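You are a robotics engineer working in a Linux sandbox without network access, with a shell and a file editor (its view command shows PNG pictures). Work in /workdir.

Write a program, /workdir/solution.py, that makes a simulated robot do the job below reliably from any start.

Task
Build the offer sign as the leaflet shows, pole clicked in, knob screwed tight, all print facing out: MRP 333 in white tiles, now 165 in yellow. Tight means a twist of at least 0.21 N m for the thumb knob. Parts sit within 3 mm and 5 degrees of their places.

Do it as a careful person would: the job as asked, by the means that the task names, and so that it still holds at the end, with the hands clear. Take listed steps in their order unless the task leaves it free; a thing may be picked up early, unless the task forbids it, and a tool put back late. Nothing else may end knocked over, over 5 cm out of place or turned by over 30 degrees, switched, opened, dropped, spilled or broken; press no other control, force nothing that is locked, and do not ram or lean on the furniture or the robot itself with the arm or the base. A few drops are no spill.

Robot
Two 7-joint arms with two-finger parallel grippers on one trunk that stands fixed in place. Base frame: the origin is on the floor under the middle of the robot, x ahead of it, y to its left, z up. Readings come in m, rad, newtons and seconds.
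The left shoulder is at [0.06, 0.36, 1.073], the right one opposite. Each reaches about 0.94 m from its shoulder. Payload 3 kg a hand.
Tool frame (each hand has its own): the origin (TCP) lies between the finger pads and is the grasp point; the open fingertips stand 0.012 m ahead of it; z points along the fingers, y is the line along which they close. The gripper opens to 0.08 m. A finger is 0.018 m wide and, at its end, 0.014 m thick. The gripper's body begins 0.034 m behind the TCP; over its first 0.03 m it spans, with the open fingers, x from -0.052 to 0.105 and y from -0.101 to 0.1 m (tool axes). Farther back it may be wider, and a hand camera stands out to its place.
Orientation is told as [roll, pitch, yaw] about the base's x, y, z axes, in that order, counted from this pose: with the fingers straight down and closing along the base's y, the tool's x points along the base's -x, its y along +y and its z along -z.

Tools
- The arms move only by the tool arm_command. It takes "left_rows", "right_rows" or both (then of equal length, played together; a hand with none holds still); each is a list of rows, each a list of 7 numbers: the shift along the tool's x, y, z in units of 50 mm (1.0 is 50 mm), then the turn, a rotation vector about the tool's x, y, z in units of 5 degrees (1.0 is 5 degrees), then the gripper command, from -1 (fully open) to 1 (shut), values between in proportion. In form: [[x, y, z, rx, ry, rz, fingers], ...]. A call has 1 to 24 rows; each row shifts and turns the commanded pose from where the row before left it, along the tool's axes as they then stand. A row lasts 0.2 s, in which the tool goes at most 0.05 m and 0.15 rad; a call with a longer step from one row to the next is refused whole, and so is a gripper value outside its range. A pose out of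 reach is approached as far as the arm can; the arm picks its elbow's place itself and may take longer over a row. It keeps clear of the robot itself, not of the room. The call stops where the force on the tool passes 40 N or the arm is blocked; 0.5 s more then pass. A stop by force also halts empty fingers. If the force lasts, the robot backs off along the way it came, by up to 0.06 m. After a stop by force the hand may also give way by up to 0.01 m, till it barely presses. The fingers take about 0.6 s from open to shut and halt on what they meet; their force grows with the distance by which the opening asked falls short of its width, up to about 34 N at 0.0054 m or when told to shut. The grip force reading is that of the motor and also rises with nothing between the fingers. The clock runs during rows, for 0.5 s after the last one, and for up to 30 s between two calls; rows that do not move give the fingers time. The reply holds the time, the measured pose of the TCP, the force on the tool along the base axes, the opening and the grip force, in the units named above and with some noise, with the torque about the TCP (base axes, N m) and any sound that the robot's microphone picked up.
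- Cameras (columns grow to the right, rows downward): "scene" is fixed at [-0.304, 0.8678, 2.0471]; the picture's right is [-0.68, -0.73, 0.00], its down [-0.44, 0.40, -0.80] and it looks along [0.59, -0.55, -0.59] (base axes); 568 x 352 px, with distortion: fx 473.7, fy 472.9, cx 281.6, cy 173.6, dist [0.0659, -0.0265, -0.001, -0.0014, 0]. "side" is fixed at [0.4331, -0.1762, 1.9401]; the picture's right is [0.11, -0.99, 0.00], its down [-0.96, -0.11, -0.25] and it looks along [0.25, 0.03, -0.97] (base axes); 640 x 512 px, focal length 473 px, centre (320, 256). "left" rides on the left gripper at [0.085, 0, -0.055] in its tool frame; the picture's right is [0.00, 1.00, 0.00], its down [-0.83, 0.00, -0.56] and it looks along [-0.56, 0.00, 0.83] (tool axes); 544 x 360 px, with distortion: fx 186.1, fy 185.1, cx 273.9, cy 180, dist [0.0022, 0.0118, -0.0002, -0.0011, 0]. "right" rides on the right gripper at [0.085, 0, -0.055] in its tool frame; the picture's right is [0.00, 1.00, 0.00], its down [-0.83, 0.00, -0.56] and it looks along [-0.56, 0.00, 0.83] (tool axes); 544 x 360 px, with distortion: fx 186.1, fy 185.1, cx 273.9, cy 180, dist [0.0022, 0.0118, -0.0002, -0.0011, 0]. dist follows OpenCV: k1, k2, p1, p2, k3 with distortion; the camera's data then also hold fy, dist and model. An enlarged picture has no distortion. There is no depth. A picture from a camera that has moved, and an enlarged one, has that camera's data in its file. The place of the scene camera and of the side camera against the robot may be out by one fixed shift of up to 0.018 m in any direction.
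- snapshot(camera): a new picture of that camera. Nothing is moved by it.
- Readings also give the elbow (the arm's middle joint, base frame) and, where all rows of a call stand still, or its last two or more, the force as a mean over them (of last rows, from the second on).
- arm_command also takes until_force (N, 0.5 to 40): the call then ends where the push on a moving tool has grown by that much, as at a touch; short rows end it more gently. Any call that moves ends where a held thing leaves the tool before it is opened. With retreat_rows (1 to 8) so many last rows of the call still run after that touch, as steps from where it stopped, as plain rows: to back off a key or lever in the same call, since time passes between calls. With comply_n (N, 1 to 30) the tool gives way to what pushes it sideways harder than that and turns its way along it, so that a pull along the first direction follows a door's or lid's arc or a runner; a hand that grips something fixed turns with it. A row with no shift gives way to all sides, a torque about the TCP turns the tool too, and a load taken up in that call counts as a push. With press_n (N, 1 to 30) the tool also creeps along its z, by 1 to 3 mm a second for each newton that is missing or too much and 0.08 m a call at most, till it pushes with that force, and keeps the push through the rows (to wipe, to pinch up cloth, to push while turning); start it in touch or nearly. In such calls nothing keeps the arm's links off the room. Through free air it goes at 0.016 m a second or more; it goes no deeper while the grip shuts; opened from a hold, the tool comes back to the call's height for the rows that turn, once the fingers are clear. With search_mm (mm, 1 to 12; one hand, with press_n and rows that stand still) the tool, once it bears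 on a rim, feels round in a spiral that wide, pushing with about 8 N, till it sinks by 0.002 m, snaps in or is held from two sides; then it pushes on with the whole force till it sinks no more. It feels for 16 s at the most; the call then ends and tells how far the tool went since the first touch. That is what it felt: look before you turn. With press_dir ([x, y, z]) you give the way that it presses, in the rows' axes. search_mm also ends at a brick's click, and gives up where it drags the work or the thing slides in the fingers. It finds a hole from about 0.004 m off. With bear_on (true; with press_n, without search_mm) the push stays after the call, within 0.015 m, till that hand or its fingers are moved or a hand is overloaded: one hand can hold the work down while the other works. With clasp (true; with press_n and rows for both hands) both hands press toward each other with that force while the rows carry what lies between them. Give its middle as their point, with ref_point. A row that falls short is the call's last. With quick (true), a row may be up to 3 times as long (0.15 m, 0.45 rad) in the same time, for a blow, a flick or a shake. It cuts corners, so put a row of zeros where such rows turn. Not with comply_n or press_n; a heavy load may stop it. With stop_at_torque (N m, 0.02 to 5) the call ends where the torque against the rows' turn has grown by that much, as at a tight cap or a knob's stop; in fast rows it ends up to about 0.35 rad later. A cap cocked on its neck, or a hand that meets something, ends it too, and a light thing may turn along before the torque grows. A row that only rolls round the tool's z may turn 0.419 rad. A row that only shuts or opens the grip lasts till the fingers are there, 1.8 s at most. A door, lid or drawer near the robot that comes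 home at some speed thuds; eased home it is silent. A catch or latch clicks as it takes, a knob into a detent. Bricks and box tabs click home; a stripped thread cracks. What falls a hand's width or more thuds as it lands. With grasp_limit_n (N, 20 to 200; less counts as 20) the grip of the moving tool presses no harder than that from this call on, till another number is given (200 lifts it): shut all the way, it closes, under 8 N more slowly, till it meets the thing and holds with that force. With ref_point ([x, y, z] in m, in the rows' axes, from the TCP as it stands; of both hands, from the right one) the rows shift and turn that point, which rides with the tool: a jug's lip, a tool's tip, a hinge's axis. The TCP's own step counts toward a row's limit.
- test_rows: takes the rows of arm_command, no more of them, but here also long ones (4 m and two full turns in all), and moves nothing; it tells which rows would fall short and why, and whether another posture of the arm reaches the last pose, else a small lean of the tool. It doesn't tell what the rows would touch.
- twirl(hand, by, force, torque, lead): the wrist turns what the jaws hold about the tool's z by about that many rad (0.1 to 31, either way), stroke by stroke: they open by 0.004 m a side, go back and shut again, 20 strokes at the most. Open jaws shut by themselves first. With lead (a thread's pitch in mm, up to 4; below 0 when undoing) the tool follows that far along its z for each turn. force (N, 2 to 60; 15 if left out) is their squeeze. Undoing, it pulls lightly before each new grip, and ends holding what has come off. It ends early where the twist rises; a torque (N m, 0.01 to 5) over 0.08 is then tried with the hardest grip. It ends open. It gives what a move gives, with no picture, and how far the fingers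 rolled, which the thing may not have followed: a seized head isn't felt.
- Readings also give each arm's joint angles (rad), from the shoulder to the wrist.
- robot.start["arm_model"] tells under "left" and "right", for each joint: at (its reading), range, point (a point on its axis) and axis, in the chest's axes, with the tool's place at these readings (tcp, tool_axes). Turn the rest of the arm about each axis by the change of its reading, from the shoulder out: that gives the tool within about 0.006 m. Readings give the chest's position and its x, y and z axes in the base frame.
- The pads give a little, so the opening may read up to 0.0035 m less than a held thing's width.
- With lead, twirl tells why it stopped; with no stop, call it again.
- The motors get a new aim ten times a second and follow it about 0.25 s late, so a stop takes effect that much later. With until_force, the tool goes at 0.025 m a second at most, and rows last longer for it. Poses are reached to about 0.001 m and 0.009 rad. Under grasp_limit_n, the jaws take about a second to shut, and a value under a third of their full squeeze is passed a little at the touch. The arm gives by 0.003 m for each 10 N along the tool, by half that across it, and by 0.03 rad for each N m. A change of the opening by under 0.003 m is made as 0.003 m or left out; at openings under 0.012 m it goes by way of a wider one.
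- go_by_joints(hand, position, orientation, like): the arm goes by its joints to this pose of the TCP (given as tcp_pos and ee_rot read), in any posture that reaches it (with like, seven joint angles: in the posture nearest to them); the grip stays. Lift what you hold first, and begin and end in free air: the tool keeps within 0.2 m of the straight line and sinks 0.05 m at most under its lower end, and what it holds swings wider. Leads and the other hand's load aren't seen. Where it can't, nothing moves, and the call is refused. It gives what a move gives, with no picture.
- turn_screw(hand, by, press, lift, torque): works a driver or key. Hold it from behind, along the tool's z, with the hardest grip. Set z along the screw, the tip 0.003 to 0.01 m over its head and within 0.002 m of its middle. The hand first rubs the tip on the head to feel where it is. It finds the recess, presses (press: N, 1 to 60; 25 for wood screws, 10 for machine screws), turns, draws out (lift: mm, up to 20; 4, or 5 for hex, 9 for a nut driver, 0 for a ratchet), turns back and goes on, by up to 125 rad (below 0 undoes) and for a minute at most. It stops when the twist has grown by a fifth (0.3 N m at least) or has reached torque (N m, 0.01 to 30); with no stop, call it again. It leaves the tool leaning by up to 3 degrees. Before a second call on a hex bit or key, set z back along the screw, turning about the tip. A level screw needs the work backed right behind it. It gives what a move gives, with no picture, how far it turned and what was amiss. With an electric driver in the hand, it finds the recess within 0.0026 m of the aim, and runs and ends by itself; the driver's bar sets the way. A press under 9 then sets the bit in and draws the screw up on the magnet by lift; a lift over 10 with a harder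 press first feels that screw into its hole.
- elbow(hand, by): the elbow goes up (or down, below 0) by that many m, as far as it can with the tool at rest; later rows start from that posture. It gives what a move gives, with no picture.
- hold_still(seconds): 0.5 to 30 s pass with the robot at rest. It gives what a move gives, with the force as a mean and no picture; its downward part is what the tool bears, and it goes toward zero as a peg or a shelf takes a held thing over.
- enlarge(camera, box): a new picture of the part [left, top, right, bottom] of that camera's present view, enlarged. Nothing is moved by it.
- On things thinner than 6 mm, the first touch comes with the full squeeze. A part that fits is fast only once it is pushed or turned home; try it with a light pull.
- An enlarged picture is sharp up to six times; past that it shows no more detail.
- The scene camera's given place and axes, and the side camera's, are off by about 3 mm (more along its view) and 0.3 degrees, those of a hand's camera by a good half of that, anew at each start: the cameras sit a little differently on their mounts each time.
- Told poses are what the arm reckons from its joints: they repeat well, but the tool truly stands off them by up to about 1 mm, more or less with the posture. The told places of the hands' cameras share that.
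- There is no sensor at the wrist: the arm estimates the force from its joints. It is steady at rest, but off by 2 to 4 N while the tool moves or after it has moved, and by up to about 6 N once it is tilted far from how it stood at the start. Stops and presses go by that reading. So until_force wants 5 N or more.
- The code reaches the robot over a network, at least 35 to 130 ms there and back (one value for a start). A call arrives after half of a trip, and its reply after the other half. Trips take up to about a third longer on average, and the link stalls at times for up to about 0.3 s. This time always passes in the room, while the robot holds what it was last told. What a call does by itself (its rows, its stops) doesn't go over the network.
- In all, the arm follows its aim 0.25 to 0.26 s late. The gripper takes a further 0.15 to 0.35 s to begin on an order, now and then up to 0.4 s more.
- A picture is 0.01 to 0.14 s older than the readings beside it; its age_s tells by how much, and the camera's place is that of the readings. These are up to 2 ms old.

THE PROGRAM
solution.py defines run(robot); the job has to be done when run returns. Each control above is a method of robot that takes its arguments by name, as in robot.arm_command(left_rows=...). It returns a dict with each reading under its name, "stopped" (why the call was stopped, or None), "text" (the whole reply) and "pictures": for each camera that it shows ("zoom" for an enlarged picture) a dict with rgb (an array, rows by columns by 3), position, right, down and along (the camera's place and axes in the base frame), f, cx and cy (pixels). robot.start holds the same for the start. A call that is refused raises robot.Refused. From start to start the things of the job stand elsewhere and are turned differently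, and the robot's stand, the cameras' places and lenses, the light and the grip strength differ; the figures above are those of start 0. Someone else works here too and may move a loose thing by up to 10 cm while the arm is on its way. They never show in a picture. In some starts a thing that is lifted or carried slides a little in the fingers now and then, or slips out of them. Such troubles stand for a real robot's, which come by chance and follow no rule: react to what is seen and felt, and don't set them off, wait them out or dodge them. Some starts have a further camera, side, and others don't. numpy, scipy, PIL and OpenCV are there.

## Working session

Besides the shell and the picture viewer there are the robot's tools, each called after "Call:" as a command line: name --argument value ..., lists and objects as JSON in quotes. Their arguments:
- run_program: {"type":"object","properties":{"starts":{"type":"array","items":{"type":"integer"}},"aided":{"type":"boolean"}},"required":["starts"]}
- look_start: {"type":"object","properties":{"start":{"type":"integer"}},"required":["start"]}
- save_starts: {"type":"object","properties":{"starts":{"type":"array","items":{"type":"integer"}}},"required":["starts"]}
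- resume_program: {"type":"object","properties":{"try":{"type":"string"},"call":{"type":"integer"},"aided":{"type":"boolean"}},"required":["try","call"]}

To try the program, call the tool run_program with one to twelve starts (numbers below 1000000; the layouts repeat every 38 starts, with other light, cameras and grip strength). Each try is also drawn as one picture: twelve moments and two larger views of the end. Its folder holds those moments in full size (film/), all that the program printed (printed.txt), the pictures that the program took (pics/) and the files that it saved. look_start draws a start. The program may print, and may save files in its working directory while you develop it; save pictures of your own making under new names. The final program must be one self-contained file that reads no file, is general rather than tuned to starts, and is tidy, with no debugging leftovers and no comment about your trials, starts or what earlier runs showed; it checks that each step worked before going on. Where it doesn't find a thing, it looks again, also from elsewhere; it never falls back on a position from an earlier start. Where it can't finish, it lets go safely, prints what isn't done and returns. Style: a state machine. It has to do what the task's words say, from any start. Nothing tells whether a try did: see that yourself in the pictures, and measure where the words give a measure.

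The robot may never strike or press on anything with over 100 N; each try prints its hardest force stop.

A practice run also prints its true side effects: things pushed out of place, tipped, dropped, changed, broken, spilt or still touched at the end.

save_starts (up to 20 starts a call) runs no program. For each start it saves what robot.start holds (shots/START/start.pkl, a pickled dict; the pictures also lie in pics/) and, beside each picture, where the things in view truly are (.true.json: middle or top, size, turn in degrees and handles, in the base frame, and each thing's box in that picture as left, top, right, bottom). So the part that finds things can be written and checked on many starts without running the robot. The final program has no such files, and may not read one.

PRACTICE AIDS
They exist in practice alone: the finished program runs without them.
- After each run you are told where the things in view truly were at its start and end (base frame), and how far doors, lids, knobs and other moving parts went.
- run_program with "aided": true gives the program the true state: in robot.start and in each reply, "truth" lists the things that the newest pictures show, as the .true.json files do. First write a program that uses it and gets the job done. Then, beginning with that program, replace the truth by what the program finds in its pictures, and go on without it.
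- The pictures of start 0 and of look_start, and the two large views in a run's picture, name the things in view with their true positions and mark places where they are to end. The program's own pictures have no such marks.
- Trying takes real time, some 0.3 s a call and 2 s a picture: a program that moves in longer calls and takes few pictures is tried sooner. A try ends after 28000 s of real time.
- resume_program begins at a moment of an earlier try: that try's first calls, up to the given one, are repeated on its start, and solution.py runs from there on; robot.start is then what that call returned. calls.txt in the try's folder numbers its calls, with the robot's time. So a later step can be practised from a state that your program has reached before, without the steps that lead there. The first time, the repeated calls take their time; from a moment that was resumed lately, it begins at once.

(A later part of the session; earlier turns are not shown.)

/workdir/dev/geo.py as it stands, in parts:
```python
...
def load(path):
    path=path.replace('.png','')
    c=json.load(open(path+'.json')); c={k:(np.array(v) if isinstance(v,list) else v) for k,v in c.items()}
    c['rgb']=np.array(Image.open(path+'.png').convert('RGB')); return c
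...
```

```bash
cd /workdir && cat src/90_job.py
```

```text
# ---------------------------------------------------------------------------
# The job: a state machine.  Each state does one thing and gives the next one.
# ---------------------------------------------------------------------------

NOW_PRICE, MRP = "165", "333"
SETBACKS_PER_STEP, MOST_DRAGS = 8, 4

Step = namedtuple("Step", "name seat digit")


class Job:
    def __init__(self, robot):
        self.arms = [Arm(robot, "left"), Arm(robot, "right")]
        self.world = world = World(self.arms)
        self.eyes = Eyes(world)
        self.steps = [
            Step("pole clicked into the foot", Seat(world.foot, POLE, at(POLE_IN_FOOT), 36.0, QUARTERS), None),
            Step("frame on the pole", Seat(world.pole, FRAME, at(FRAME_ON_POLE), 57.2, tip=SLEEVE_MOUTH), None),
            Step("knob screwed tight", Seat(world.frame, KNOB, at(KNOB_ON_FRAME), 7.6, TWELFTHS), None),
            *[Step(f"yellow {digit} in the now row", Seat(world.frame, YELLOW_TILE, at(place), SLOT_DEPTH), digit)
              for digit, place in zip(NOW_PRICE, YELLOW_SLOTS)],
            *[Step(f"white {digit} in the MRP row", Seat(world.frame, WHITE_TILE, at(place), SLOT_DEPTH), digit)
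              for digit, place in zip(MRP, WHITE_SLOTS)],
            Step("name plate in the frame", Seat(world.frame, PLATE, at(PLATE_SLOT), SLOT_DEPTH), None),
            Step("disc in the frame", Seat(world.frame, DISC, at(DISC_SLOT), SLOT_DEPTH), None)]
        self.step = self.move = self.pull = self.taken_at = self.taken_from = None
        self.foot_placed = self.knob_sought = False
        self.setbacks, self.misfits, self.drags = Counter(), Counter(), 0

    def run(self):
        state = self.calibrate
        while state:
            try:
                state = state()
            except Setback as setback:
                print(f"Setback: {setback}.")
                state = self.after_setback(state)
        undone = [step.name for step in self.steps if not self.done(step)]
        print("Not done: " + "; ".join(undone) + "." if undone else "The sign is built.")

    def after_setback(self, state):
        if state == self.finish:
            return None
        if state == self.give_up:
            return self.finish
        self.setbacks[self.step] += 1
        return self.give_up if self.setbacks[self.step] > SETBACKS_PER_STEP + 2 else self.recover

    def done(self, step):
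        part = self.world.occupant(step.seat)
        return bool(part and part.fast)

    def candidates(self, step):
        """The parts that may go into a step's seat."""
        taken = [other.seat for other in self.steps if other is not step]
        return [thing for thing in self.world.things
                if thing.shape is step.seat.shape and thing.digit == step.digit and thing.seat not in taken]

    # Getting ready

    def calibrate(self):
        for arm in self.arms:
            for _ in range(4):
                if arm.calibrate():
                    break
                arm.go(nudged(arm.aim, (-0.04, 0.03 * arm.handedness, 0.01)))
        return self.choose

    def choose(self):
        """Decides what comes next."""
        world = self.world
        if not world.station.known:
            return self.survey
        world.true_up()
        self.step = next((step for step in self.steps if not self.done(step)), None)
        parts = self.candidates(self.step) if self.step else []
        for thing in (world.rack, world.holder, world.foot, world.frame, *parts):
            if not thing.root.sure:
                return partial(self.search, thing.root)
        if any(world.load_of(arm) for arm in self.arms):
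            return self.carry
        if self.step is None:
            return self.inspect
        if world.occupant(self.step.seat):
            return self.secure
        if not all(self.candidates(step) for step in self.steps):
            return self.read_tiles
        if not self.foot_placed and self.drags < MOST_DRAGS:
            return self.plan_pull
        self.move = next_move(world, parts, self.step.seat)
        if not self.move:
            parts[0].root.sure = False
            raise Setback(f"no hand can bring the {parts[0].name} to its place")
        return self.approach

    def survey(self):
        self.eyes.survey()
        return self.choose

    def search(self, thing):
        world = self.world
        seats = (self.move.seat, self.taken_from) if self.move and thing is self.move.part else ()
        if any(self.eyes.look_in(thing, seat) for seat in seats
               if seat and seat.base is not world.station and not world.occupant(seat)):
            return self.choose
        if not self.eyes.hunt(thing):
            print(f"The {thing.name} is nowhere to be seen.")
            return self.give_up
        return self.choose

    def read_tiles(self):
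        for slant in (42, 54, 32):
            self.eyes.read_tiles(slant)
            if all(tile.digit for tile in self.world.tiles):
                break
        if not all(self.candidates(step) for step in self.steps):
            self.world.rack.sure = False
            raise Setback("a digit is missing from the rack")
        return self.choose

    def plan_pull(self):
        """Draws the foot nearer, if the hands could not build the sign where it stands."""
        world, foot = self.world, self.world.foot
        if not self.knob_sought:
            self.knob_sought = True
            self.eyes.hunt(world.knob, 10)
        trials = []
        for pull in foot_pulls(world)[:16]:
            move = direct_move(world, foot, foot.pose, world.bare_place(FOOT, nudged(foot.pose, pull)))
            if move or not pull.any():
                trials.append((self.rehearse(pull), pull, move))
                if trials[-1][0] == 0:
                    break
        if not trials:
            raise Setback("the foot cannot be brought within reach")
        _, self.pull, self.move = min(trials, key=lambda trial: trial[0])
        self.foot_placed = not self.pull.any()
        return self.choose if self.foot_placed else self.approach

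    def rehearse(self, pull):
        """How many steps could not be planned once the foot is pulled so far."""
        world, failures = self.world, 0
        with world.supposing():
            world.foot.pose = nudged(world.foot.pose, pull)
            for step in self.steps:
                while not world.occupant(step.seat):
                    parts = self.candidates(step)
                    move = next_move(world, parts, step.seat) if parts[0].known else None
                    if move:
                        world.set_in(move.part, move.seat, move.offset)
                    else:
                        failures += parts[0].known
                        world.set_in(parts[0], step.seat, step.seat.offsets[0])
        return failures

    # Moving a part

    def approach(self):
        """Comes over the part and measures it from ever nearer."""
        _, arm, part, each, _, _ = self.move
        self.eyes.travel(arm, arm.within_reach(raised(part.pose @ each.pose, 0.06), 0.01))
        arm.set_opening(each.opening)
        self.eyes.observe(arm, part)
        if part.digit and read_digit(part.shape, part.pose, arm.look_at(part.corners)) not in (part.digit, None):
            part.root.sure = False
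            raise Setback(f"the {part.name} bears another digit")
        arm.go(arm.within_reach(raised(part.pose @ each.pose, 0.018), 0.003), stride=0.015)
        self.eyes.observe(arm, part, 0.5)
        return self.grasp

    def grasp(self):
        """Lowers the fingers round the part and takes it.  In a narrow gap they try a little to each side."""
        _, arm, part, each, _, _ = self.move
        target = part.pose @ each.pose
        for aside in (0, 0.7, -0.7, 0) if each.opening - each.width < 6 * MM else (0,):
            start = target @ at((0, aside, 0))
            arm.settle(raised(start, 0.012))
            if not arm.creep((start - arm.pose)[2, 3] * EZ, 8):
                break
            if distance(arm.pose, start) < 3 * MM:
                arm.creep(MM * EZ)
                break
            arm.creep(6 * MM * EZ)
        else:
            part.root.sure = False
            raise Setback(f"the fingers met something over the {part.name}")
        arm.set_opening(0.0)
        if not self.holds(arm, each):
            part.root.sure = False
            raise Setback(f"the fingers did not close on the {part.name}")
        if part is self.world.foot:
            return self.drag
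        self.taken_at, self.taken_from, part.handled = arm.pose, part.seat, True
        lift, miss = part.lift, (invert(arm.pose) @ target)[:3, 3]
        part.attach(arm, shift(miss[0], 0, miss[2]) @ invert(each.pose))
        arm.heard_snap = False
        if arm.creep(lift * EZ, 30, stride=0.006):
            raise Setback(f"the {part.name} did not come free")
        return self.carry

    @staticmethod
    def holds(arm, each):
        return abs(arm.gap - each.width) < min(2.5 * MM, each.width / 2)

    def drag(self):
        """Draws the foot over the table.  It lags behind the fingers, so it is looked for anew."""
        arm, foot = self.move.arm, self.world.foot
        start, self.drags = arm.pose, self.drags + 1
        arm.creep(self.pull + 5 * MM * unit(self.pull), 30, stride=0.006)
        foot.pose = nudged(foot.pose, (arm.pose - start)[:3, 3] * (1, 1, 0))
        arm.set_opening(self.move.grip.opening)
        arm.creep(0.05 * EZ, stride=0.02)
        foot.sure = False
        return self.choose

    def tool_goal(self, height):
        """The pose of the tool that holds the part so far above the end of its seat."""
        move = self.move
        return raised(move.seat.goal(move.offset), height) @ invert(move.part.offset)

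    def carry(self):
        _, arm, part, each, seat, _ = self.move
        self.eyes.travel(arm, arm.within_reach(self.tool_goal(seat.entry + 0.015), 0.003))
        if not self.holds(arm, each):
            raise Setback(f"the {part.name} has left the fingers")
        return self.align

    def align(self):
        """Measures the seat and the part in the hand, and brings the one right over the other."""
        _, arm, part, each, seat, _ = self.move
        base, views = seat.base, [arm.look_at(part.corners, 0.01)]
        if base is not self.world.station:
            self.eyes.require(base, [*views, arm.look_at(base.edges_near(seat.mouth, 0.11))], self.eyes.sway(base, 0.6))
            if part.shape is not FRAME and (not each.short or self.setbacks[self.step]):
                views += filter(None, [self.eyes.side_view(arm, seat)])
        self.eyes.observe_load(arm, views)
        goal = self.tool_goal(seat.entry + 0.004)
        arm.go(goal, stride=0.008)
        arm.settle(goal, carry(part.offset, seat.tip))
        return self.insert

    def height(self):
        """How far the held part is above the end of its seat."""
        move = self.move
        return carry(move.part.pose, move.seat.tip)[2] - carry(move.seat.goal(move.offset), move.seat.tip)[2]

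    def insert(self):
        """Lowers the part into its seat.  The frame feels its way on if it lands on the rim."""
        _, arm, part, each, seat, _ = self.move
        end = KNOB_LOOSE * MM if seat.base is self.world.frame and part.shape is KNOB else each.short
        beyond = 0.0 if each.short else 4 * MM
        arm.creep((end - beyond - self.height()) * EZ, 7 if part.shape in (KNOB, *TILES) else 12, stride=0.0025)
        if self.height() > end + 3 * MM and part.shape is FRAME:
            arm.press(9, search_mm=4)
            arm.ease()
        if self.height() > end + 3 * MM:
            raise Setback(f"the {part.name} did not go in")
        return self.click if seat.base is self.world.foot else self.release

    def click(self):
        """Presses the pole until its catch is heard."""
        arm = self.move.arm
        for extra in (4, 7, 9, 9):
            if not arm.heard_snap:
                arm.press(30)
            if not arm.heard_snap:
                arm.creep(-0.008 * EZ, extra, stride=0.001)
            arm.ease()
        if not arm.heard_snap:
            raise Setback("the pole did not click")
        return self.release

    def release(self):
        _, arm, part, each, seat, offset = self.move
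        arm.set_opening(each.width + RELEASE)
        self.world.set_in(part, seat, offset)
        arm.rise()
        return self.secure if seat is self.step.seat else self.choose

    # Making a part fast

    def secure(self):
        """Chooses how to make the part in the seat fast.  One that keeps sitting badly is put in anew."""
        seat = self.step.seat
        part = self.world.occupant(seat)
        if part.shape is KNOB:
            return self.tighten
        if self.misfits[seat] >= 2:
            self.misfits[seat] = 0
            self.move = next_move(self.world, [part], seat)
            if self.move:
                return self.approach
        return self.press_home if part.shape in TILES or part.shape in CARDS and self.misfits[seat] else self.verify

    def tighten(self):
        """Runs the knob down with a light grip, then tightens it with a firm one."""
        world, seat = self.world, self.step.seat
        knob = world.occupant(seat)
        arm, stand = twirl_stand(self.arms, seat.goal(knob.offset))
        self.eyes.travel(arm, arm.within_reach(raised(stand, 0.03), 0.006))
        arm.set_opening(0.046)
        view = arm.look_at(knob.corners, 0.02)
        self.eyes.require(world.frame, [view, arm.look_at(world.frame.corners)], self.eyes.sway(world.frame, 0.6))
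        knob.offset = raised(seat.offsets[0], KNOB_LOOSE * MM / 2)
        self.eyes.require(knob, [view], freedoms(move=(1, 1, 4)))
        stand = nudged(stand, carry(knob.pose, (0, 0, KNOB_GRASP * MM)) - stand[:3, 3])
        arm.settle(raised(stand, 0.012))
        if arm.creep(stand[:3, 3] - arm.pose[:3, 3], 8):
            raise Setback("the fingers met something over the knob")
        for _ in range(3):
            if arm.twirl(20, 15, 0.3):
                break
        stops_felt = 0
        for _ in range(6):
            stops_felt += arm.twirl(0.8, 60, 0.4)
            if stops_felt == 2:
                break
        arm.set_opening(0.046)
        arm.rise()
        if stops_felt < 2:
            raise Setback("the knob did not come tight")
        return self.verify

    def press_home(self):
        """Pushes a card to the end of its slot with the shut fingertips."""
        arm, stand = pressing_stand(self.world, self.world.occupant(self.step.seat))
        self.eyes.travel(arm, arm.within_reach(raised(stand, 0.028), 0.003))
        arm.set_opening(0.0)
        arm.go(raised(stand, 0.014), stride=0.008)
        arm.creep(-0.018 * EZ, 12, stride=0.003)
        arm.rise()
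        arm.set_opening(0.046)
        return self.verify

    def verify(self):
        """Looks whether the part sits home."""
        seat, eyes = self.step.seat, self.eyes
        part = self.world.occupant(seat)
        part.offset = seat.nearest(part.offset)
        view = eyes.view_of(part)
        eyes.measure(seat.base, [view], eyes.sway(seat.base, 0.5))
        eyes.require(part, [view], freedoms(move=(1.5, 1.5, 3), rotation=(1.5, 1.5, 1)))
        aside, above, angle = seat.misfit(part.offset)
        if aside > 3.5 * MM or above > 2.5 * MM or angle > 4.5 * DEG:
            self.misfits[seat] += 1
            raise Setback(f"the {part.name} does not sit home")
        part.fast = True
        return self.choose

    def inspect(self):
        """Looks from the front whether all is still in the sign."""
        world, eyes = self.world, self.eyes
        sign = world.family(world.frame.root)
        arm = eyes.stand_over(np.vstack([thing.corners for thing in sign[2:]]), 0.24, 50, hidden=sign)
        eyes.observe(arm, world.frame)
        for step in self.steps[3:]:
            card = world.occupant(step.seat)
            card.fast = eyes.measure(card, [arm.look_at(card.corners, 0.015)], eyes.sway(card))
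            if not card.fast:
                raise Setback(f"the {card.name} does not show in the sign")
        return self.finish

    # Setbacks and the end

    def recover(self):
        """Takes stock of the hands and draws them up, clear of the work."""
        world = self.world
        for arm in self.arms:
            arm.read(arm.call("hold_still", seconds=0.5))
            arm.aim, part = arm.pose, world.load_of(arm)
            if part and not self.holds(arm, self.move.grip):
                part.lose()
            if not world.load_of(arm) and arm.opening == 0 and arm.gap > 1.5 * MM:
                arm.set_opening(min(arm.gap + RELEASE, FULL_OPENING))
            for _ in range(6):
                if world.room(arm, arm.pose, arm.gap) > 8 * MM or arm.creep(0.012 * EZ, 20, stride=0.006):
                    break
        return self.give_up if self.setbacks[self.step] > SETBACKS_PER_STEP else self.choose

    def give_up(self):
        """Sets down what a hand still holds."""
        for arm in self.arms:
            part = self.world.load_of(arm)
            if part:
                self.eyes.travel(arm, raised(self.taken_at, 0.05))
                arm.creep(-0.06 * EZ, 7)
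                arm.set_opening(min(arm.gap + RELEASE, FULL_OPENING))
                part.lose()
                arm.creep(0.04 * EZ, 20, stride=0.01)
        return self.finish

    def finish(self):
        for arm in self.arms:
            self.eyes.park(arm)


def run(robot):
    Job(robot).run()
```

```bash
cd /workdir && cat dev/trace.py dev/state.py dev/plan38.py dev/truthworld.py build.py ed.py; ls runs | tail -30
```

```text
import time as _time, pickle as _pickle
from PIL import Image
np.set_printoptions(precision=1,suppress=True,linewidth=200)
_log=open('log.txt','w'); _S={'calls':0,'truth':[],'time':0,'n':0,'t0':_time.time()}
def log(*a): print(*a,file=_log,flush=True)
def ps(T): return '[%.1f %.1f %.1f] h%.1f t%.1f'%(*T[:3,3]/MM,heading_of(T)/DEG,tilt_of(T)/DEG)
def snap(name,views,items,gain=1.5):
    ims=[]
    for view in views:
        im=np.clip(view.rgb*float(gain),0,255).astype(np.uint8).copy()
        for shape,pose in items:
            p,t=shape.outline(pose,view.eye); s=view.sees(p,items)
            for u in view.project(p[s])[0]: cv2.circle(im,(int(round(u[0]*16)),int(round(u[1]*16))),10,(255,60,255),-1,cv2.LINE_AA,4)
        ims.append(cv2.resize(im,(544,358)) if im.shape[:2]!=(358,544) else im)
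    _S['n']+=1; f=f'o{_S["n"]:03d}_{name.replace(" ","_")}.jpg'; Image.fromarray(np.hstack(ims)).save(f,quality=85); return f[:4]
_call=Arm.call
def call(self,control,**k):
    _S['calls']+=1; r=_call(self,control,**k); _S['time']=r.get('time',_S['time'])
    if r.get('truth'): _S['truth']=r['truth']
    extra=[l for l in r.get('text','').split('\n') if l.startswith(('heard','stopped','fingers rolled'))]
    _S['text']=[l for l in r.get('text','').split('\n') if not l.startswith(('left_','right_','time','chest'))]
    if 'left_joint angles' in r: _S['q']={h:r[h+'_joint angles'] for h in('left','right')}
    extra=[l.replace('the force on the tool changed by as much as was asked','touch')[:60] for l in extra]
    if extra: log('      ',self.side,control,'#%d'%_S['calls'],extra,r.get(self.side+'_wrist_force'),r.get(self.side+'_finger_gap'))
    return r
Arm.call=call
def truth_error(thing,pose):
    key={'foot':'sign foot','pole':'sign pole','frame':'sign frame','knob':'thumb knob','disc':'offer disc','tile rack':'tile holder','parts holder':'sign parts holder'}.get(thing.name,thing.name).split()
    m=carry(pose,thing.shape.middle); c=[t for t in _S['truth'] if all(k in t['name'] for k in key) and 'centre' in t]
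    if not c: return ''
    t=min(c,key=lambda t:np.linalg.norm(m-t['centre'])); return ' err %s h%.0f tilt%s'%((m-t['centre'])/MM,wrapped(heading_of(pose)-(t.get('yaw',0)+90)*DEG)/DEG,t.get('tilt'))
_fit=fit
def fit(*a,**k):
    _S['fit']=_fit(*a,**k); _S.setdefault('scores',[]).append(_S['fit'].score); return _S['fit']
_measure=Eyes.measure
def measure(self,thing,views,freedom):
    before=thing.pose; ok=_measure(self,thing,views,freedom); m=_S['fit']
    f=snap(thing.name,views,[(thing.shape,m.pose)])
    log('     ',f,'fit',thing.name,'%.2f'%m.score,'moved',(carry(m.pose,thing.shape.middle)-carry(before,thing.shape.middle))/MM,'%.1fdeg'%(angle_between(before,m.pose)/DEG),truth_error(thing,m.pose),'' if ok else 'FAILED'); return ok
Eyes.measure=measure
_observe_load=Eyes.observe_load
def observe_load(self,arm,views):
    thing=self.world.load_of(arm); before=thing.pose; _S['scores']=[]
    try: _observe_load(self,arm,views)
    finally:
        f=snap('held '+thing.name,views,[thing.body]); sc=_S['scores']
        log('     ',f,'held',thing.name,len(views),'%.2f/%.2f'%(sc[0],max(sc[1:])),'moved',(thing.middle-carry(before,thing.shape.middle))/MM,'%.1fdeg'%(angle_between(before,thing.pose)/DEG),truth_error(thing,thing.pose))
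_side=Eyes.side_view
def side_view(self,holder,seat):
    v=_side(self,holder,seat); a=self.world.other(holder)
    if v is None: log('      NO SIDE VIEW %.2f'%_S['fit'].score); return v
    f=snap('side '+seat.base.name,[v],[seat.base.body]); d=seat.mouth-v.eye
    log('     ',f,'side %.2f'%_S['fit'].score,'bias',(v.eye-a.camera()[:3,3])/MM,'span %.0f slant %.0f yaw %.0f'%(np.linalg.norm(d)/MM,math.degrees(math.acos(-unit(d)[2])),math.degrees(math.atan2(d[1],d[0])))); return v
Eyes.side_view=side_view
Eyes.observe_load=observe_load
_press=Arm.press
def press(self,force,**k):
    z=self.pose[:3,3].copy(); _press(self,force,**k); log('      press',force,k,(self.pose[:3,3]-z)/MM,_S['text'])
Arm.press=press
_go=Arm.go
def go(self,*goals,**k):
    try: _go(self,*goals,**k)
    except Setback:
        g=goals[-1]; log('      go failed',self.side,g[:3,3]/MM,'miss',(self.pose[:3,3]-g[:3,3])/MM,'%.1fdeg'%(angle_between(self.pose,g)/DEG),'spare %.0f twist %.0f swing'%(self.spare_reach(g)/MM,self.twist(g)/DEG),swing_of(g)/DEG,'q',np.round(_S['q'][self.side],2).tolist()); raise
Arm.go=go
_find=Eyes.find
def find_(self,thing,spots,views):
    t0=_time.time(); m=_find(self,thing,spots,views)
    if thing.shape in(KNOB,*CARDS,POLE):
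        _S['nf']=_S.get('nf',0)+1; w=self.world
        _pickle.dump({'name':thing.name,'spots':spots,'views':[(v.rgb,v.camera,v.focal,v.centre+.5,v.white,v.blockers[0][1]) for v in views],'others':[(t.name,t.pose) for t in w.things if t.known and t not in w.family(thing)],'truth':_S['truth']},open('find%02d.pkl'%_S['nf'],'wb'))
    if m.pose is None: log('      find',thing.name,'nothing'); return m
    f=snap('find '+thing.name,views[-2:],[(self.world.whole(thing),m.pose)])
    log('     ',f,'find',thing.name,'%.2f'%m.score,ps(m.pose),truth_error(thing,m.pose),'%.0fs'%(_time.time()-t0)); return m
Eyes.find=find_
_look_for=Eyes.look_for
def look_for(self,thing,*a):
    ok=_look_for(self,thing,*a)
    if ok or _S['fit'].score>.25: log('      look_for',thing.name,ok,'%.2f'%_S['fit'].score,truth_error(thing,_S['fit'].pose))
    return ok
Eyes.look_for=look_for
def _traced(name):
    inner=getattr(Job,name)
    def outer(self,*a):
        note=''
        if name=='approach':
            m=self.move; z=(m.part.pose@m.grip.pose)[:3,2]; note='%s %s %s lean %.0f cost %.2f -> %s'%(m.arm.side,m.part.name,m.part.digit or '',math.degrees(math.acos(min(1,-z[2]))),m.cost,m.seat.base.name)
        if name=='search': note=a[0].name
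        if name=='drag': note=self.pull/MM
        if name not in('choose','secure'): log('#%d %.0fs/%.0fs'%(_S['calls'],_S['time'],_time.time()-_S['t0']),name,note)
        if name=='choose':
            _S['saves']=_S.get('saves',{}); _S['saves'][_S['calls']]=1; save(self,'state%04d.pkl'%_S['calls'])
        try: r=inner(self,*a)
        except Setback as e: log('   SETBACK',e,'height %.1f'%(self.height()/MM) if name=='insert' else ''); raise
        if name=='grasp': log('      gap %.1f'%(self.move.arm.gap/MM))
        if name=='insert': log('      height %.1f'%(self.height()/MM),self.move.arm.force)
        if name=='read_tiles': log('      ',[t.digit for t in self.world.tiles])
        if name=='verify': p=self.world.occupant(self.step.seat); a,b,c=p.seat.misfit(p.offset); log('      misfit %.1f %.1f %.1f'%(a/MM,b/MM,c/DEG))
        return r
    outer.__name__=name; setattr(Job,name,outer)
for _n in 'calibrate choose survey search read_tiles plan_pull approach grasp drag carry align insert click release secure tighten press_home verify inspect recover give_up finish'.split():
    if hasattr(Job,_n): _traced(_n)
def save(job,f):
    w=job.world; seats=w.stores+[s.seat for s in job.steps]
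    if any(w.load_of(a) for a in job.arms): return
    _pickle.dump({'things':[dict(vars(t),shape=None,base=w.things.index(t.base) if t.base else None,seat=seats.index(t.seat) if t.seat else None) for t in w.things],
      'arms':[{k:v for k,v in vars(a).items() if k!='robot'} for a in job.arms],'job':{k:getattr(job,k) for k in('foot_placed','knob_sought','drags')}},open(f,'wb'))
def resume(robot,start,f,call):
    robot.start=_pickle.load(open(f'/workdir/shots/{start%38}/start.pkl','rb')); job=Job(robot); d=_pickle.load(open(f,'rb')); w=job.world; seats=w.stores+[s.seat for s in job.steps]
    for t,v in zip(w.things,d['things']): vars(t).update(v,shape=t.shape,base=None if v['base'] is None else w.things[v['base']],seat=None if v['seat'] is None else seats[v['seat']])
    for a,v in zip(job.arms,d['arms']): vars(a).update(v)
    vars(job).update(d['job']); job.calibrate=job.choose; _S['calls']=call; return job
exec(open('/workdir/dev/core.py').read())
class _R:
    Refused=Exception
    def __init__(s,start): s.start=pickle.load(open(f'/workdir/shots/{start%38}/start.pkl','rb'))
def job_at(run,call):
    start=int(run.split('start')[1]); job=Job(_R(start)); d=pickle.load(open(f'/workdir/runs/{run}/state{call:04d}.pkl','rb')); w=job.world; seats=w.stores+[s.seat for s in job.steps]
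    for t,v in zip(w.things,d['things']): vars(t).update(v,shape=t.shape,base=None if v['base'] is None else w.things[v['base']],seat=None if v['seat'] is None else seats[v['seat']])
    for a,v in zip(job.arms,d['arms']): vars(a).update(v)
    vars(job).update(d['job']); return job
def view_of(run,n,arm,gap=80):
    v=loadv(f'/workdir/runs/{run}/pics/{n:03d}_zoom',invert(arm.told_mount)@arm.mount,white=arm.white)
    v.tool=v.camera@invert(arm.mount); v.blockers=[(finger_shape(gap),v.tool)]; return v
exec(open('/workdir/dev/core.py').read()); use('survey11')
def job_of(s):
    P=true_poses(s); j=Job(FakeRobot(s)); w=j.world; w.station.pose=w.rack.pose=P['rack']; w.holder.pose=P['holder']@shift(0,0,.0005)
    w.foot.pose=P['sign foot']; w.frame.pose=P['sign frame']; k=P['thumb knob'][:3,3]
    w.knob.pose=shift(k[0],k[1],k[2])@shift(0,0,0)@ways_to_rest(KNOB)[1 if s in (14,31) else 0]
    for t,d in zip(w.tiles,'3832357186'): t.digit=d
    return j
def desc(p,start):
    z=(start@p.grip.pose)[:3,2]; return '%s%2.0f/%.1f%s'%(p.arm.side[0].upper(),math.degrees(math.acos(min(1,-z[2]))),p.cost,'e' if p.grip.short>.008 else ' ')
if __name__=='__main__':
  for s in map(int,sys.argv[1:]):
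    t0=time.time(); j=job_of(s); w=j.world; arms=j.arms
    j.knob_sought=True; j.plan_pull(); d=j.pull; P=1; w.foot.pose=nudged(w.foot.pose,d)
    out=['%2d d%3.0f,%3.0f%s tw%s'%(s,-d[0]/MM,d[1]/MM,'' if P else '!',twirl_stand(arms,w.foot.pose@at((0,0,12+54.5+118.9)))[0].side[0])]
    for st in j.steps:
        while not w.occupant(st.seat):
            m=next_move(w,j.candidates(st),st.seat)
            if not m: out.append('--NONE--'); j.candidates(st)[0].attach(st.seat.base,st.seat.offsets[0],st.seat); break
            out.append(desc(m,m.part.pose)+('' if m.seat is st.seat else '>'))
            w.set_in(m.part,m.seat,m.offset)
    print(' '.join(out),'%.0fs'%(time.time()-t0),flush=True)
import sys,pickle,json,glob; sys.path.insert(0,'/workdir')
exec(open('/workdir/dev/core.py').read())
exec(open('/workdir/dev/dbg.py').read())
def all_truth(s):
    T={}
    for f in glob.glob(f'/workdir/shots/{s}/**/*.true.json',recursive=True):
        d=json.load(open(f)); d=d if isinstance(d,list) else d.get('things',d)
        for t in d: T[(t['name'],str(t['centre']))]=t
    return list(T.values())
class FakeRobot:
    def __init__(s,n): s.start=pickle.load(open(f'/workdir/shots/{n}/start.pkl','rb'))
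import sys,glob
extra=sys.argv[1:]
text=''.join(open(f).read() for f in sorted(glob.glob('/workdir/src/*.py')))+''.join('\n\n'+open(f).read() for f in extra)
compile(text,'solution.py','exec'); open('/workdir/solution.py','w').write(text); print(len(text.split('\n')),'lines')
def sub(f,a,b,n=1):
    f='/workdir/'+f; s=open(f).read(); assert s.count(a)>=1,(f,a); open(f,'w').write(s.replace(a,b) if n==0 else s.replace(a,b,n))
def block(f,start,end,new):
    """replaces from the text start up to (not including) the text end"""
    f='/workdir/'+f; s=open(f).read(); i=s.index(start); j=s.index(end,i+1) if end else len(s); open(f,'w').write(s[:i]+new+s[j:])
027_start30
027_start5
027_start9
028_start0
028_start1
028_start37
029_start0
029_start1
029_start2
029_start37
030_start2
030_start7
031_start0
031_start1
031_start10
031_start14
031_start2
031_start33
032_start41
032_start43
032_start44
032_start45
032_start49
032_start50
032_start54
032_start56
032_start57
032_start61
032_start66
032_start69
```

```bash
cd /workdir && cat dev/core.py; for s in 43 56 50; do echo == $s; grep -n -B6 -A8 "left the tool" runs/032_start$s/log.txt | cut -c1-190 | head -60; done; ls runs/032_start43 | head -5; ls runs/032_start43/film | head -20
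```

```text
# loads the src modules into one namespace for offline work
import glob,json,pickle,os
from PIL import Image,ImageDraw
for _f in sorted(glob.glob('/workdir/src/*.py')):
    exec(compile(open(_f).read(),_f,'exec'),globals())
np.set_printoptions(precision=2,suppress=True,linewidth=160)
def cam_of(c):
    T=np.eye(4); T[:3,:3]=Rotation.from_matrix(np.array([c['right'],c['down'],c['along']]).T).as_matrix(); T[:3,3]=c['position']; return T
def loadv(path,C=np.eye(4),**kw):
    path=path.replace('.png','');c=json.load(open(path+'.json'))
    return View(np.array(Image.open(path+'.png').convert('RGB')),cam_of(c)@C,c['f'],(c['cx'],c['cy']),**kw)
def overlay(view,items,k=2,gain=1.0):
    im=cv2.resize(np.clip(view.rgb*float(gain),0,255).astype(np.uint8),None,fx=k,fy=k,interpolation=cv2.INTER_CUBIC)
    for shape,pose in items:
        p,t=shape.outline(pose,view.eye); s=view.sees(p,items)
        for u in view.project(p[s])[0]:
            cv2.circle(im,tuple(int(round(((x+0.5)*k-0.5)*16)) for x in u),int(8*k),(255,60,255),-1,cv2.LINE_AA,4)
    return im
def tool_of(r,h):
    T=np.eye(4); T[:3,:3]=Rotation.from_euler('xyz',r[h+'_ee_rot']).as_matrix()@np.diag([-1.,1,-1]); T[:3,3]=r[h+'_tcp_pos']; return T
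def mount_of(start,h):
    d=pickle.load(open(f'/workdir/shots/{start}/start.pkl','rb'))
    return invert(tool_of(d,h))@cam_of(d['pictures'][h])
def rectify(view,pose,axis,level,us,vs,k=8,gain=1.0,grid=10):
    """picture of the plane coordinate[axis]=level of the pose; us,vs ranges in mm; second axis points up"""
    U,V=np.meshgrid(np.arange(us[0],us[1],1/k),np.arange(vs[1],vs[0],-1/k))
    p=np.insert(np.stack([U,V],-1),axis,level,axis=2)*MM
    px=view.project(carry(pose,p))[0].astype(np.float32)
    im=cv2.remap(np.clip(view.rgb*float(gain),0,255).astype(np.uint8),px,None,cv2.INTER_CUBIC)
    if grid:
        for u in range(int(math.ceil(us[0]/grid))*grid,int(us[1]),grid):
            for v in range(int(math.ceil(vs[0]/grid))*grid,int(vs[1]),grid): cv2.circle(im,(int((u-us[0])*k),int((vs[1]-v)*k)),1,(255,0,255),-1)
            cv2.putText(im,str(u),(int((u-us[0])*k)-8,10),0,.35,(255,255,0))
        for v in range(int(math.ceil(vs[0]/grid))*grid,int(vs[1]),grid): cv2.putText(im,str(v),(0,int((vs[1]-v)*k)+3),0,.35,(255,255,0))
    return im
def use(name):
    exec(compile(open(f'/workdir/dev/{name}.py').read().split('\nif __name__')[0],name,'exec'),globals())
== 43
158-#277 636s/1112s approach left yellow tile 6 lean 28 cost 0.01 -> frame
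159-      o063 fit yellow tile 0.85 moved [-1.2 -0.2 -0.7] 0.4deg  err [-0.9 -1.  -0.2] h-0 tilt1 
160-      o064 fit yellow tile 0.84 moved [ 0.3 -0.2  0.2] 0.1deg  err [-0.6 -1.2 -0. ] h-0 tilt1 
161-#284 649s/1121s grasp 
162-      gap 38.9
163-#292 657s/1128s carry 
164:       left arm_command #293 ['heard: thud', 'stopped in row 10 (left hand): the held thing left the tool;'] [0.0, 1.4, 1.4] 0.0
165-      go failed left [ 611.   -39.1 1043.3] miss [-25.4 158.1  -0.4] 1.1deg spare 184 twist 85 swing [ -0.5 -28.    0. ] q [0.37, -0.03, 0.06, 2.33, -0.5, 0.43, 0.83]
166:   SETBACK the left arm was stopped: stopped in row 10 (left hand): the held thing left the tool; the commanded pose is now the measured one 
167-#293 660s/1131s recover 
168-#297 664s/1133s search yellow tile
169-      o065 fit yellow tile 0.18 moved [2.1 2.4 4.3] 2.2deg  err [  0.6 -45.8   4.1] h-3 tilt2 FAILED
170-      o066 fit yellow tile 0.14 moved [ 0.4 -0.8 -1.7] 1.7deg  err [ 0.7 56.4 -0.2] h-1 tilt0 FAILED
171-      o067 find yellow tile 0.16 [647.1 268.5 885.9] h83.4 t90.0  err [ 39.5   4.2 -10.1] h85 tilt90 3s
172-      o068 find yellow tile 0.19 [590.4 269.9 877.9] h92.7 t90.0  err [-12.2   5.4 -18.1] h95 tilt90 3s
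173-      o069 find yellow tile 0.36 [591.8 265.8 877.9] h-90.2 t90.0  err [-12.3   1.3 -18.1] h-88 tilt90 3s
174-      look_for yellow tile False 0.39  err [-12.5  -0.2 -17.3] h-88 tilt90
== 56
29-#43 87s/287s approach right pole  lean 20 cost 0.22 -> foot
30-      o015 fit pole 0.64 moved [ 1.2  0.6 -0.7] 0.7deg  err [ 1.2  0.3 -0. ] h1 tilt0 
31-      o016 fit pole 0.66 moved [ 0.4 -0.  -0.2] 0.3deg  err [ 1.6  0.3 -0.2] h1 tilt0 
32-#48 95s/292s grasp 
33-      gap 16.0
34-#55 103s/299s carry 
35:       right arm_command #56 ['stopped in row 3 (right hand): the held thing left the tool;'] [0.5, -1.4, -2.6] 0.0
36-      go failed right [ 710.7   86.  1096.6] miss [  29.8 -360.8    0.6] 8.0deg spare 39 twist -90 swing [ -2.4 -19.9   0. ] q [0.34, 0.24, -0.22, 1.81, 0.02, 0.75, 0.1]
37:   SETBACK the right arm was stopped: stopped in row 3 (right hand): the held thing left the tool; the commanded pose is now the measured one 
38-#56 104s/301s recover 
39-#62 112s/308s search pole
40-      o017 fit pole 0.17 moved [-0.7 -1.5 -2.2] 2.2deg  err [-33.8 408.4   0.6] h-6 tilt0 FAILED
41-      o018 fit pole 0.61 moved [ 1.4 -0.  -1.3] 0.9deg  err [ 1.3 -0.4 -1.7] h0 tilt0 
42-#66 118s/314s approach right pole  lean 20 cost 0.22 -> foot
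43-      o019 fit pole 0.62 moved [ 0.8  0.6 -0.5] 0.7deg  err [ 0.7  0.2 -0.8] h1 tilt0 
44-      o020 fit pole 0.64 moved [ 0.3  0.  -0.2] 0.3deg  err [ 1.1  0.3 -1. ] h1 tilt0 
45-#71 122s/318s grasp 
46-      gap 16.0
47-#79 131s/326s carry 
48:       right arm_command #80 ['stopped in row 5 (right hand): the held thing left the tool;'] [-0.3, -1.0, -2.2] 0.0
49-      go failed right [ 711.7   85.9 1095.8] miss [  24.5 -295.6    1.3] 7.0deg spare 38 twist -90 swing [ -2.4 -19.9   0. ] q [0.49, 0.27, -0.28, 1.77, -0.02, 0.78, 0.24]
50:   SETBACK the right arm was stopped: stopped in row 5 (right hand): the held thing left the tool; the commanded pose is now the measured one 
51-#80 133s/329s recover 
52-#86 140s/334s search pole
53-      o021 fit pole 0.17 moved [-0.8 -1.3 -2.2] 2.9deg  err [-27.9 258.7  83.6] h-120 tilt90 FAILED
54-      o022 fit pole 0.14 moved [-0.2  1.7  5.4] 1.1deg  err [   5.8 -148.7   88.1] h-113 tilt90 FAILED
55-      o023 find pole 0.77 [739.8 -265.4 892.0] h-89.0 t90.0  err [ 0.3 -0.9  0. ] h156 tilt90 15s
56-      o024 find pole 0.76 [739.8 -265.5 892.0] h-89.0 t90.0  err [ 0.2 -1.   0. ] h156 tilt90 5s
57-      look_for pole True 0.78  err [ 0.7 -0.8 -0.8] h156 tilt90
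58-   SETBACK no hand can bring the pole to its place 
== 50
260-#470 850s/1269s approach right disc  lean 18 cost 0.19 -> frame
261-      o099 fit disc 0.84 moved [-0.3 -0.3  0.4] 0.8deg  err [-0.2  0.1  1.5] h-0 tilt0 
262-      o100 fit disc 0.74 moved [ 0.8 -0.1 -0. ] 1.3deg  err [0.6 0.  1.5] h-2 tilt0 
263-#476 860s/1276s grasp 
264-      gap 4.1
265-#484 868s/1284s carry 
266:       right arm_command #485 ['stopped in row 4 (right hand): the held thing left the tool;'] [-0.8, 0.1, 0.6] 0.0
267-      go failed right [ 721.5  -31.4 1148.7] miss [  -6.1 -227.4  -83.6] 4.1deg spare 43 twist 22 swing [18.  -0.3  0. ] q [0.84, 0.48, -0.92, 1.66, 0.74, 1.23, -1.78]
268:   SETBACK the right arm was stopped: stopped in row 4 (right hand): the held thing left the tool; the commanded pose is now the measured one 
269-#485 870s/1285s recover 
270-#491 877s/1290s search disc
271-      o101 fit disc 0.13 moved [-0.3  0.6 -4.4] 0.6deg  err [ 62.3 227.3 205. ] h-2 tilt99 FAILED
272-      o102 fit disc 0.15 moved [-0.7  0.4 -5.8] 1.5deg  err [56.4 -0.2 40.2] h-4 tilt99 FAILED
273-      o103 find disc 0.53 [704.0 -251.3 886.0] h1.5 t90.0  err [-0.5  0.4  2. ] h1 tilt99 3s
274-      o104 find disc 0.39 [702.4 -250.9 886.0] h1.6 t90.0  err [-2.   0.9  2. ] h1 tilt99 2s
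275-      look_for disc True 0.67  err [-1.1  0.5  2.9] h0 tilt99
276-   SETBACK no hand can bring the disc to its place 
calls.txt
film
film.png
find01.pkl
find02.pkl
00_0s.png
01_53s.png
02_79s.png
03_119s.png
04_176s.png
05_218s.png
06_271s.png
07_338s.png
08_528s.png
09_687s.png
10_853s.png
11_1006s.png
```

View /workdir/start0/pics/000_side.png

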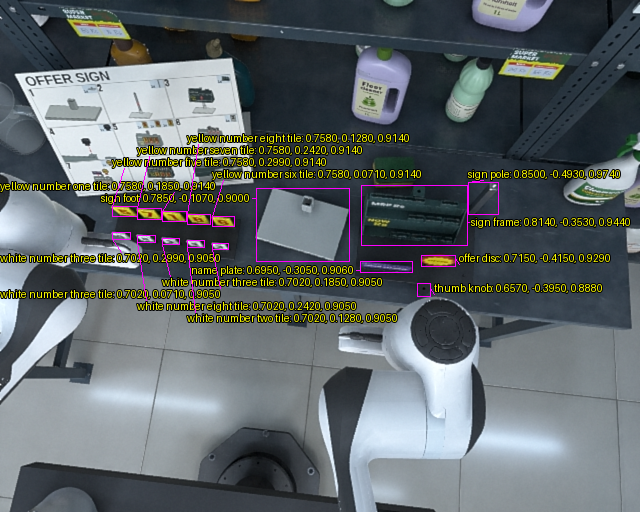

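```bash
cd /workdir && cat dev/fk.py; python3 - <<'E'
import pickle,numpy as np
np.set_printoptions(precision=3,suppress=True,linewidth=160)
d=pickle.load(open('shots/0/start.pkl','rb'))
for h in('left','right'):
    m=d['arm_model'][h]; print(h,np.array(m['range']).tolist(),m['at'])
    print(np.array(m['axis']))
E
cat dev/survey11.py | head -40
```

```text
exec(open('/workdir/dev/core.py').read())
def fk(model,q,chest):
    P=np.array(model['point'])+chest; A=np.array(model['axis']); T=np.eye(4); pts=[]; axs=[]
    for p,a,at_,qi in zip(P,A,model['at'],q):
        pts.append(carry(T,p)); axs.append(T[:3,:3]@a); T=T@shift(*p)@turn(a,qi-at_)@shift(*-p)
    tool=shift(*(np.array(model['tcp'])+chest)); tool[:3,:3]=np.array(model['tool_axes']).T
    return np.array(pts),np.array(axs),T@tool
if __name__=='__main__':
    np.set_printoptions(precision=3)
    d=pickle.load(open('shots/19/start.pkl','rb')); R=type('R',(),{'start':d})
    for side,q in(('right',[-0.11,1.17,0.2,0.87,-0.55,0.45,-2.66]),('right',[0.84,0.48,-0.92,1.66,0.74,1.23,-1.78]),('left',[0.37,-0.03,0.06,2.33,-0.5,0.43,0.83]),('right',[0.49,0.27,-0.28,1.77,-0.02,0.78,0.24])):
        arm=Arm(R,side); p,a,T=fk(d['arm_model'][side],q,np.array(d['chest position']))
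        print('tcp',T[:3,3],'z',T[:3,2],'\n elbow',p[3],'bend',p[5],'axis6',a[5],'fore',a[4]); print(' model',arm.forearm(T)[:2].ravel())
        roll=carry(T,(0,0,-WRIST_LENGTH)); out=roll-arm.shoulder
        for i in range(4):
            side_=unit(np.cross(out,T[:3,2])); bend=roll-WRIST_OFFSET*np.cross(T[:3,2],side_)
            span=min(np.linalg.norm(bend-arm.shoulder),UPPER_ARM+FOREARM-1e-4); o=unit(bend-arm.shoulder); along=(UPPER_ARM**2-FOREARM**2+span**2)/(2*span)
            elbow=arm.shoulder+o*along+unit(EZ-o*o[2])*math.sqrt(max(UPPER_ARM**2-along**2,0))
            f=unit(bend-elbow); up=unit(EZ-f*f[2]); out=f*math.cos(.2116)-up*math.sin(.2116)
            print('  it',i,'elbow',elbow,'bend',bend,'axis6',side_,'fore',out)
left [[-2.86234, 2.86234], [-1.72788, 1.72788], [-2.86234, 2.86234], [0.10472, 3.03687], [-2.86234, 2.86234], [-0.57596, 3.12414], [-3.64774, 2.07694]] [0.13718, -0.03089, 0.10873, 1.88112, 0.00332, 1.29102, 0.24452]
[[ 0.     0.    -1.   ]
 [ 0.137  0.991  0.   ]
 [ 0.031 -0.004 -1.   ]
 [ 0.243  0.97   0.003]
 [-0.932  0.233  0.276]
 [ 0.242  0.97   0.   ]
 [-0.    -0.     1.   ]]
right [[-2.86234, 2.86234], [-1.72788, 1.72788], [-2.86234, 2.86234], [0.10472, 3.03687], [-2.86234, 2.86234], [-0.57596, 3.12414], [-3.64774, 2.07694]] [0.03176, -0.36652, 0.0733, 2.22093, 0.02723, 1.28561, 0.09233]
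[[ 0.     0.     1.   ]
 [-0.032  1.     0.   ]
 [-0.358 -0.011  0.934]
 [-0.1    0.995 -0.026]
 [ 0.956  0.089 -0.281]
 [-0.092  0.996 -0.   ]
 [ 0.001 -0.    -1.   ]]
exec(open('/workdir/dev/truthworld.py').read())
import time,tab
class Replay(FakeRobot):
    def __init__(s,n,files): super().__init__(n); s.files=list(files)
    def enlarge(s,camera,box):
        p=s.files.pop(0); c=json.load(open(p+'.json')); c['rgb']=np.array(Image.open(p+'.png').convert('RGB')); return {'pictures':{'zoom':c}}
def views_of(s):
    out={}
    for h,fing,sur in (('left',(5,6),(2,3,4)),('right',(10,11),(7,8,9))):
        r=Replay(s,[f'/workdir/runs/011_start{s}/pics/{n:03d}_zoom' for n in (fing[0],)+fing+sur]); a=Arm(r,h); a.picture(0,0,1,1)
        a.calibrate(); out[h]=[a.picture(0,0,1,1) for n in sur]
    return out
def true_poses(s):
    T=tab.truth(s); N={t['name']:t for t in T}; P={n:tpose(N[n]) for n in SHAPES if n in N}
    t=N['yellow number one tile']['centre']; P['rack']=standing((t[0]-0.028,t[1],TABLE_TOP),0); P['holder']=P['name plate']@invert(at(HOLDER_PLATE)); return P
def err(a,b): d=invert(b)@a; return '%5.1f %5.1f %5.1f %4.0f'%(*d[:3,3]/MM,math.atan2(d[1,0],d[0,0])/DEG)
def rests(z,hs): return [standing((0,0,z),h*DEG) for h in hs]
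def grid(xs,ys,c=0.08): return list(product(np.arange(xs[0],xs[1]+c/2,c),np.arange(ys[0],ys[1]+c/2,c)))
if __name__=='__main__':
  for s in map(int,sys.argv[1:]):
    V=views_of(s); P=true_poses(s); t0=time.time()
    views=V['left'][1:]+V['right'][:1]
    def rep(n,ms,key):
        global t0
        print(s,n,' | '.join('%s %.2f'%(err(m.pose,P[key]),m.score) for m in ms[:3]),'%.1fs'%(time.time()-t0)); t0=time.time(); return ms[0].pose
    rack=rep('rack  ',find(FULL_RACK,rests(TABLE_TOP,(-12,0,12)),grid((.5,.85),(0,.55)),V['left'][1:]),'rack')
    O=[(STATION,rack),(FULL_RACK,rack)]
    sp=[carry(rack,(X,Y,0))[:2] for X,Y in grid((.2,.9),(-.06,.26))]
    holder=rep('holder',find(FULL_HOLDER,rests(TABLE_TOP,(-12,0,12)),sp,V['right'][1:],O),'holder'); O.append((FULL_HOLDER,holder))
    foot=rep('foot  ',find(FOOT,[r@shift(0,.042,0) for r in rests(TABLE_TOP,range(0,360,15))],sp,V['left'][1:]+V['right'][1:],O),'sign foot'); O.append((FOOT,foot))
    frame=rep('frame ',find(FRAME,[r@shift(0,.031,0) for r in rests(.88,range(0,360,15))],sp,V['right'],O),'sign frame')
```

```bash
cd /workdir && ls src && grep -n "QUARTERS\|TWELFTHS\|stores\|\.turns\|handled" src/*.py dev/trace.py | cut -c1-170
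```

```text
00_head.py
10_geometry.py
20_shape.py
30_parts.py
40_vision.py
45_digits.py
50_arm.py
60_world.py
65_grips.py
70_eyes.py
90_job.py
src/30_parts.py:19:QUARTERS, TWELFTHS = range(0, 360, 90), range(0, 360, 30)
src/60_world.py:16:        self.sure = self.fast = self.handled = False
src/60_world.py:104:        self.stores = []
src/60_world.py:109:        self.store(self.pole, Seat(self.holder, POLE, at(HOLDER_POLE), 30.0, QUARTERS))
src/60_world.py:112:        self.stores.append(seat)
src/60_world.py:117:        return Seat(self.station, shape, invert(self.station.pose) @ pose, 0.0, TWELFTHS if shape is KNOB else (0,))
src/65_grips.py:46:            for point, lean, back, cost in above + aside + below + tips for spin in TWELFTHS for side in {1, -1}]
src/65_grips.py:51:    POLE: [grip((0, 0, 158), spin, lean, 16, 40) for spin in QUARTERS for lean in range(-40, 41, 10)],
src/65_grips.py:105:        return [(seat, [offset]) for seat in world.stores for offset in seat.offsets
src/70_eyes.py:151:        return find(world.whole(thing), ways_to_rest(thing.shape, thing.handled), [spot[:2] for spot in spots], views,
src/90_job.py:19:            Step("pole clicked into the foot", Seat(world.foot, POLE, at(POLE_IN_FOOT), 36.0, QUARTERS), None),
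src/90_job.py:21:            Step("knob screwed tight", Seat(world.frame, KNOB, at(KNOB_ON_FRAME), 7.6, TWELFTHS), None),
src/90_job.py:195:        self.taken_at, self.taken_from, part.handled = arm.pose, part.seat, True
dev/trace.py:104:    w=job.world; seats=w.stores+[s.seat for s in job.steps]
dev/trace.py:109:    robot.start=_pickle.load(open(f'/workdir/shots/{start%38}/start.pkl','rb')); job=Job(robot); d=_pickle.load(open(f,'rb')); w=job.world; seats=w.store
```

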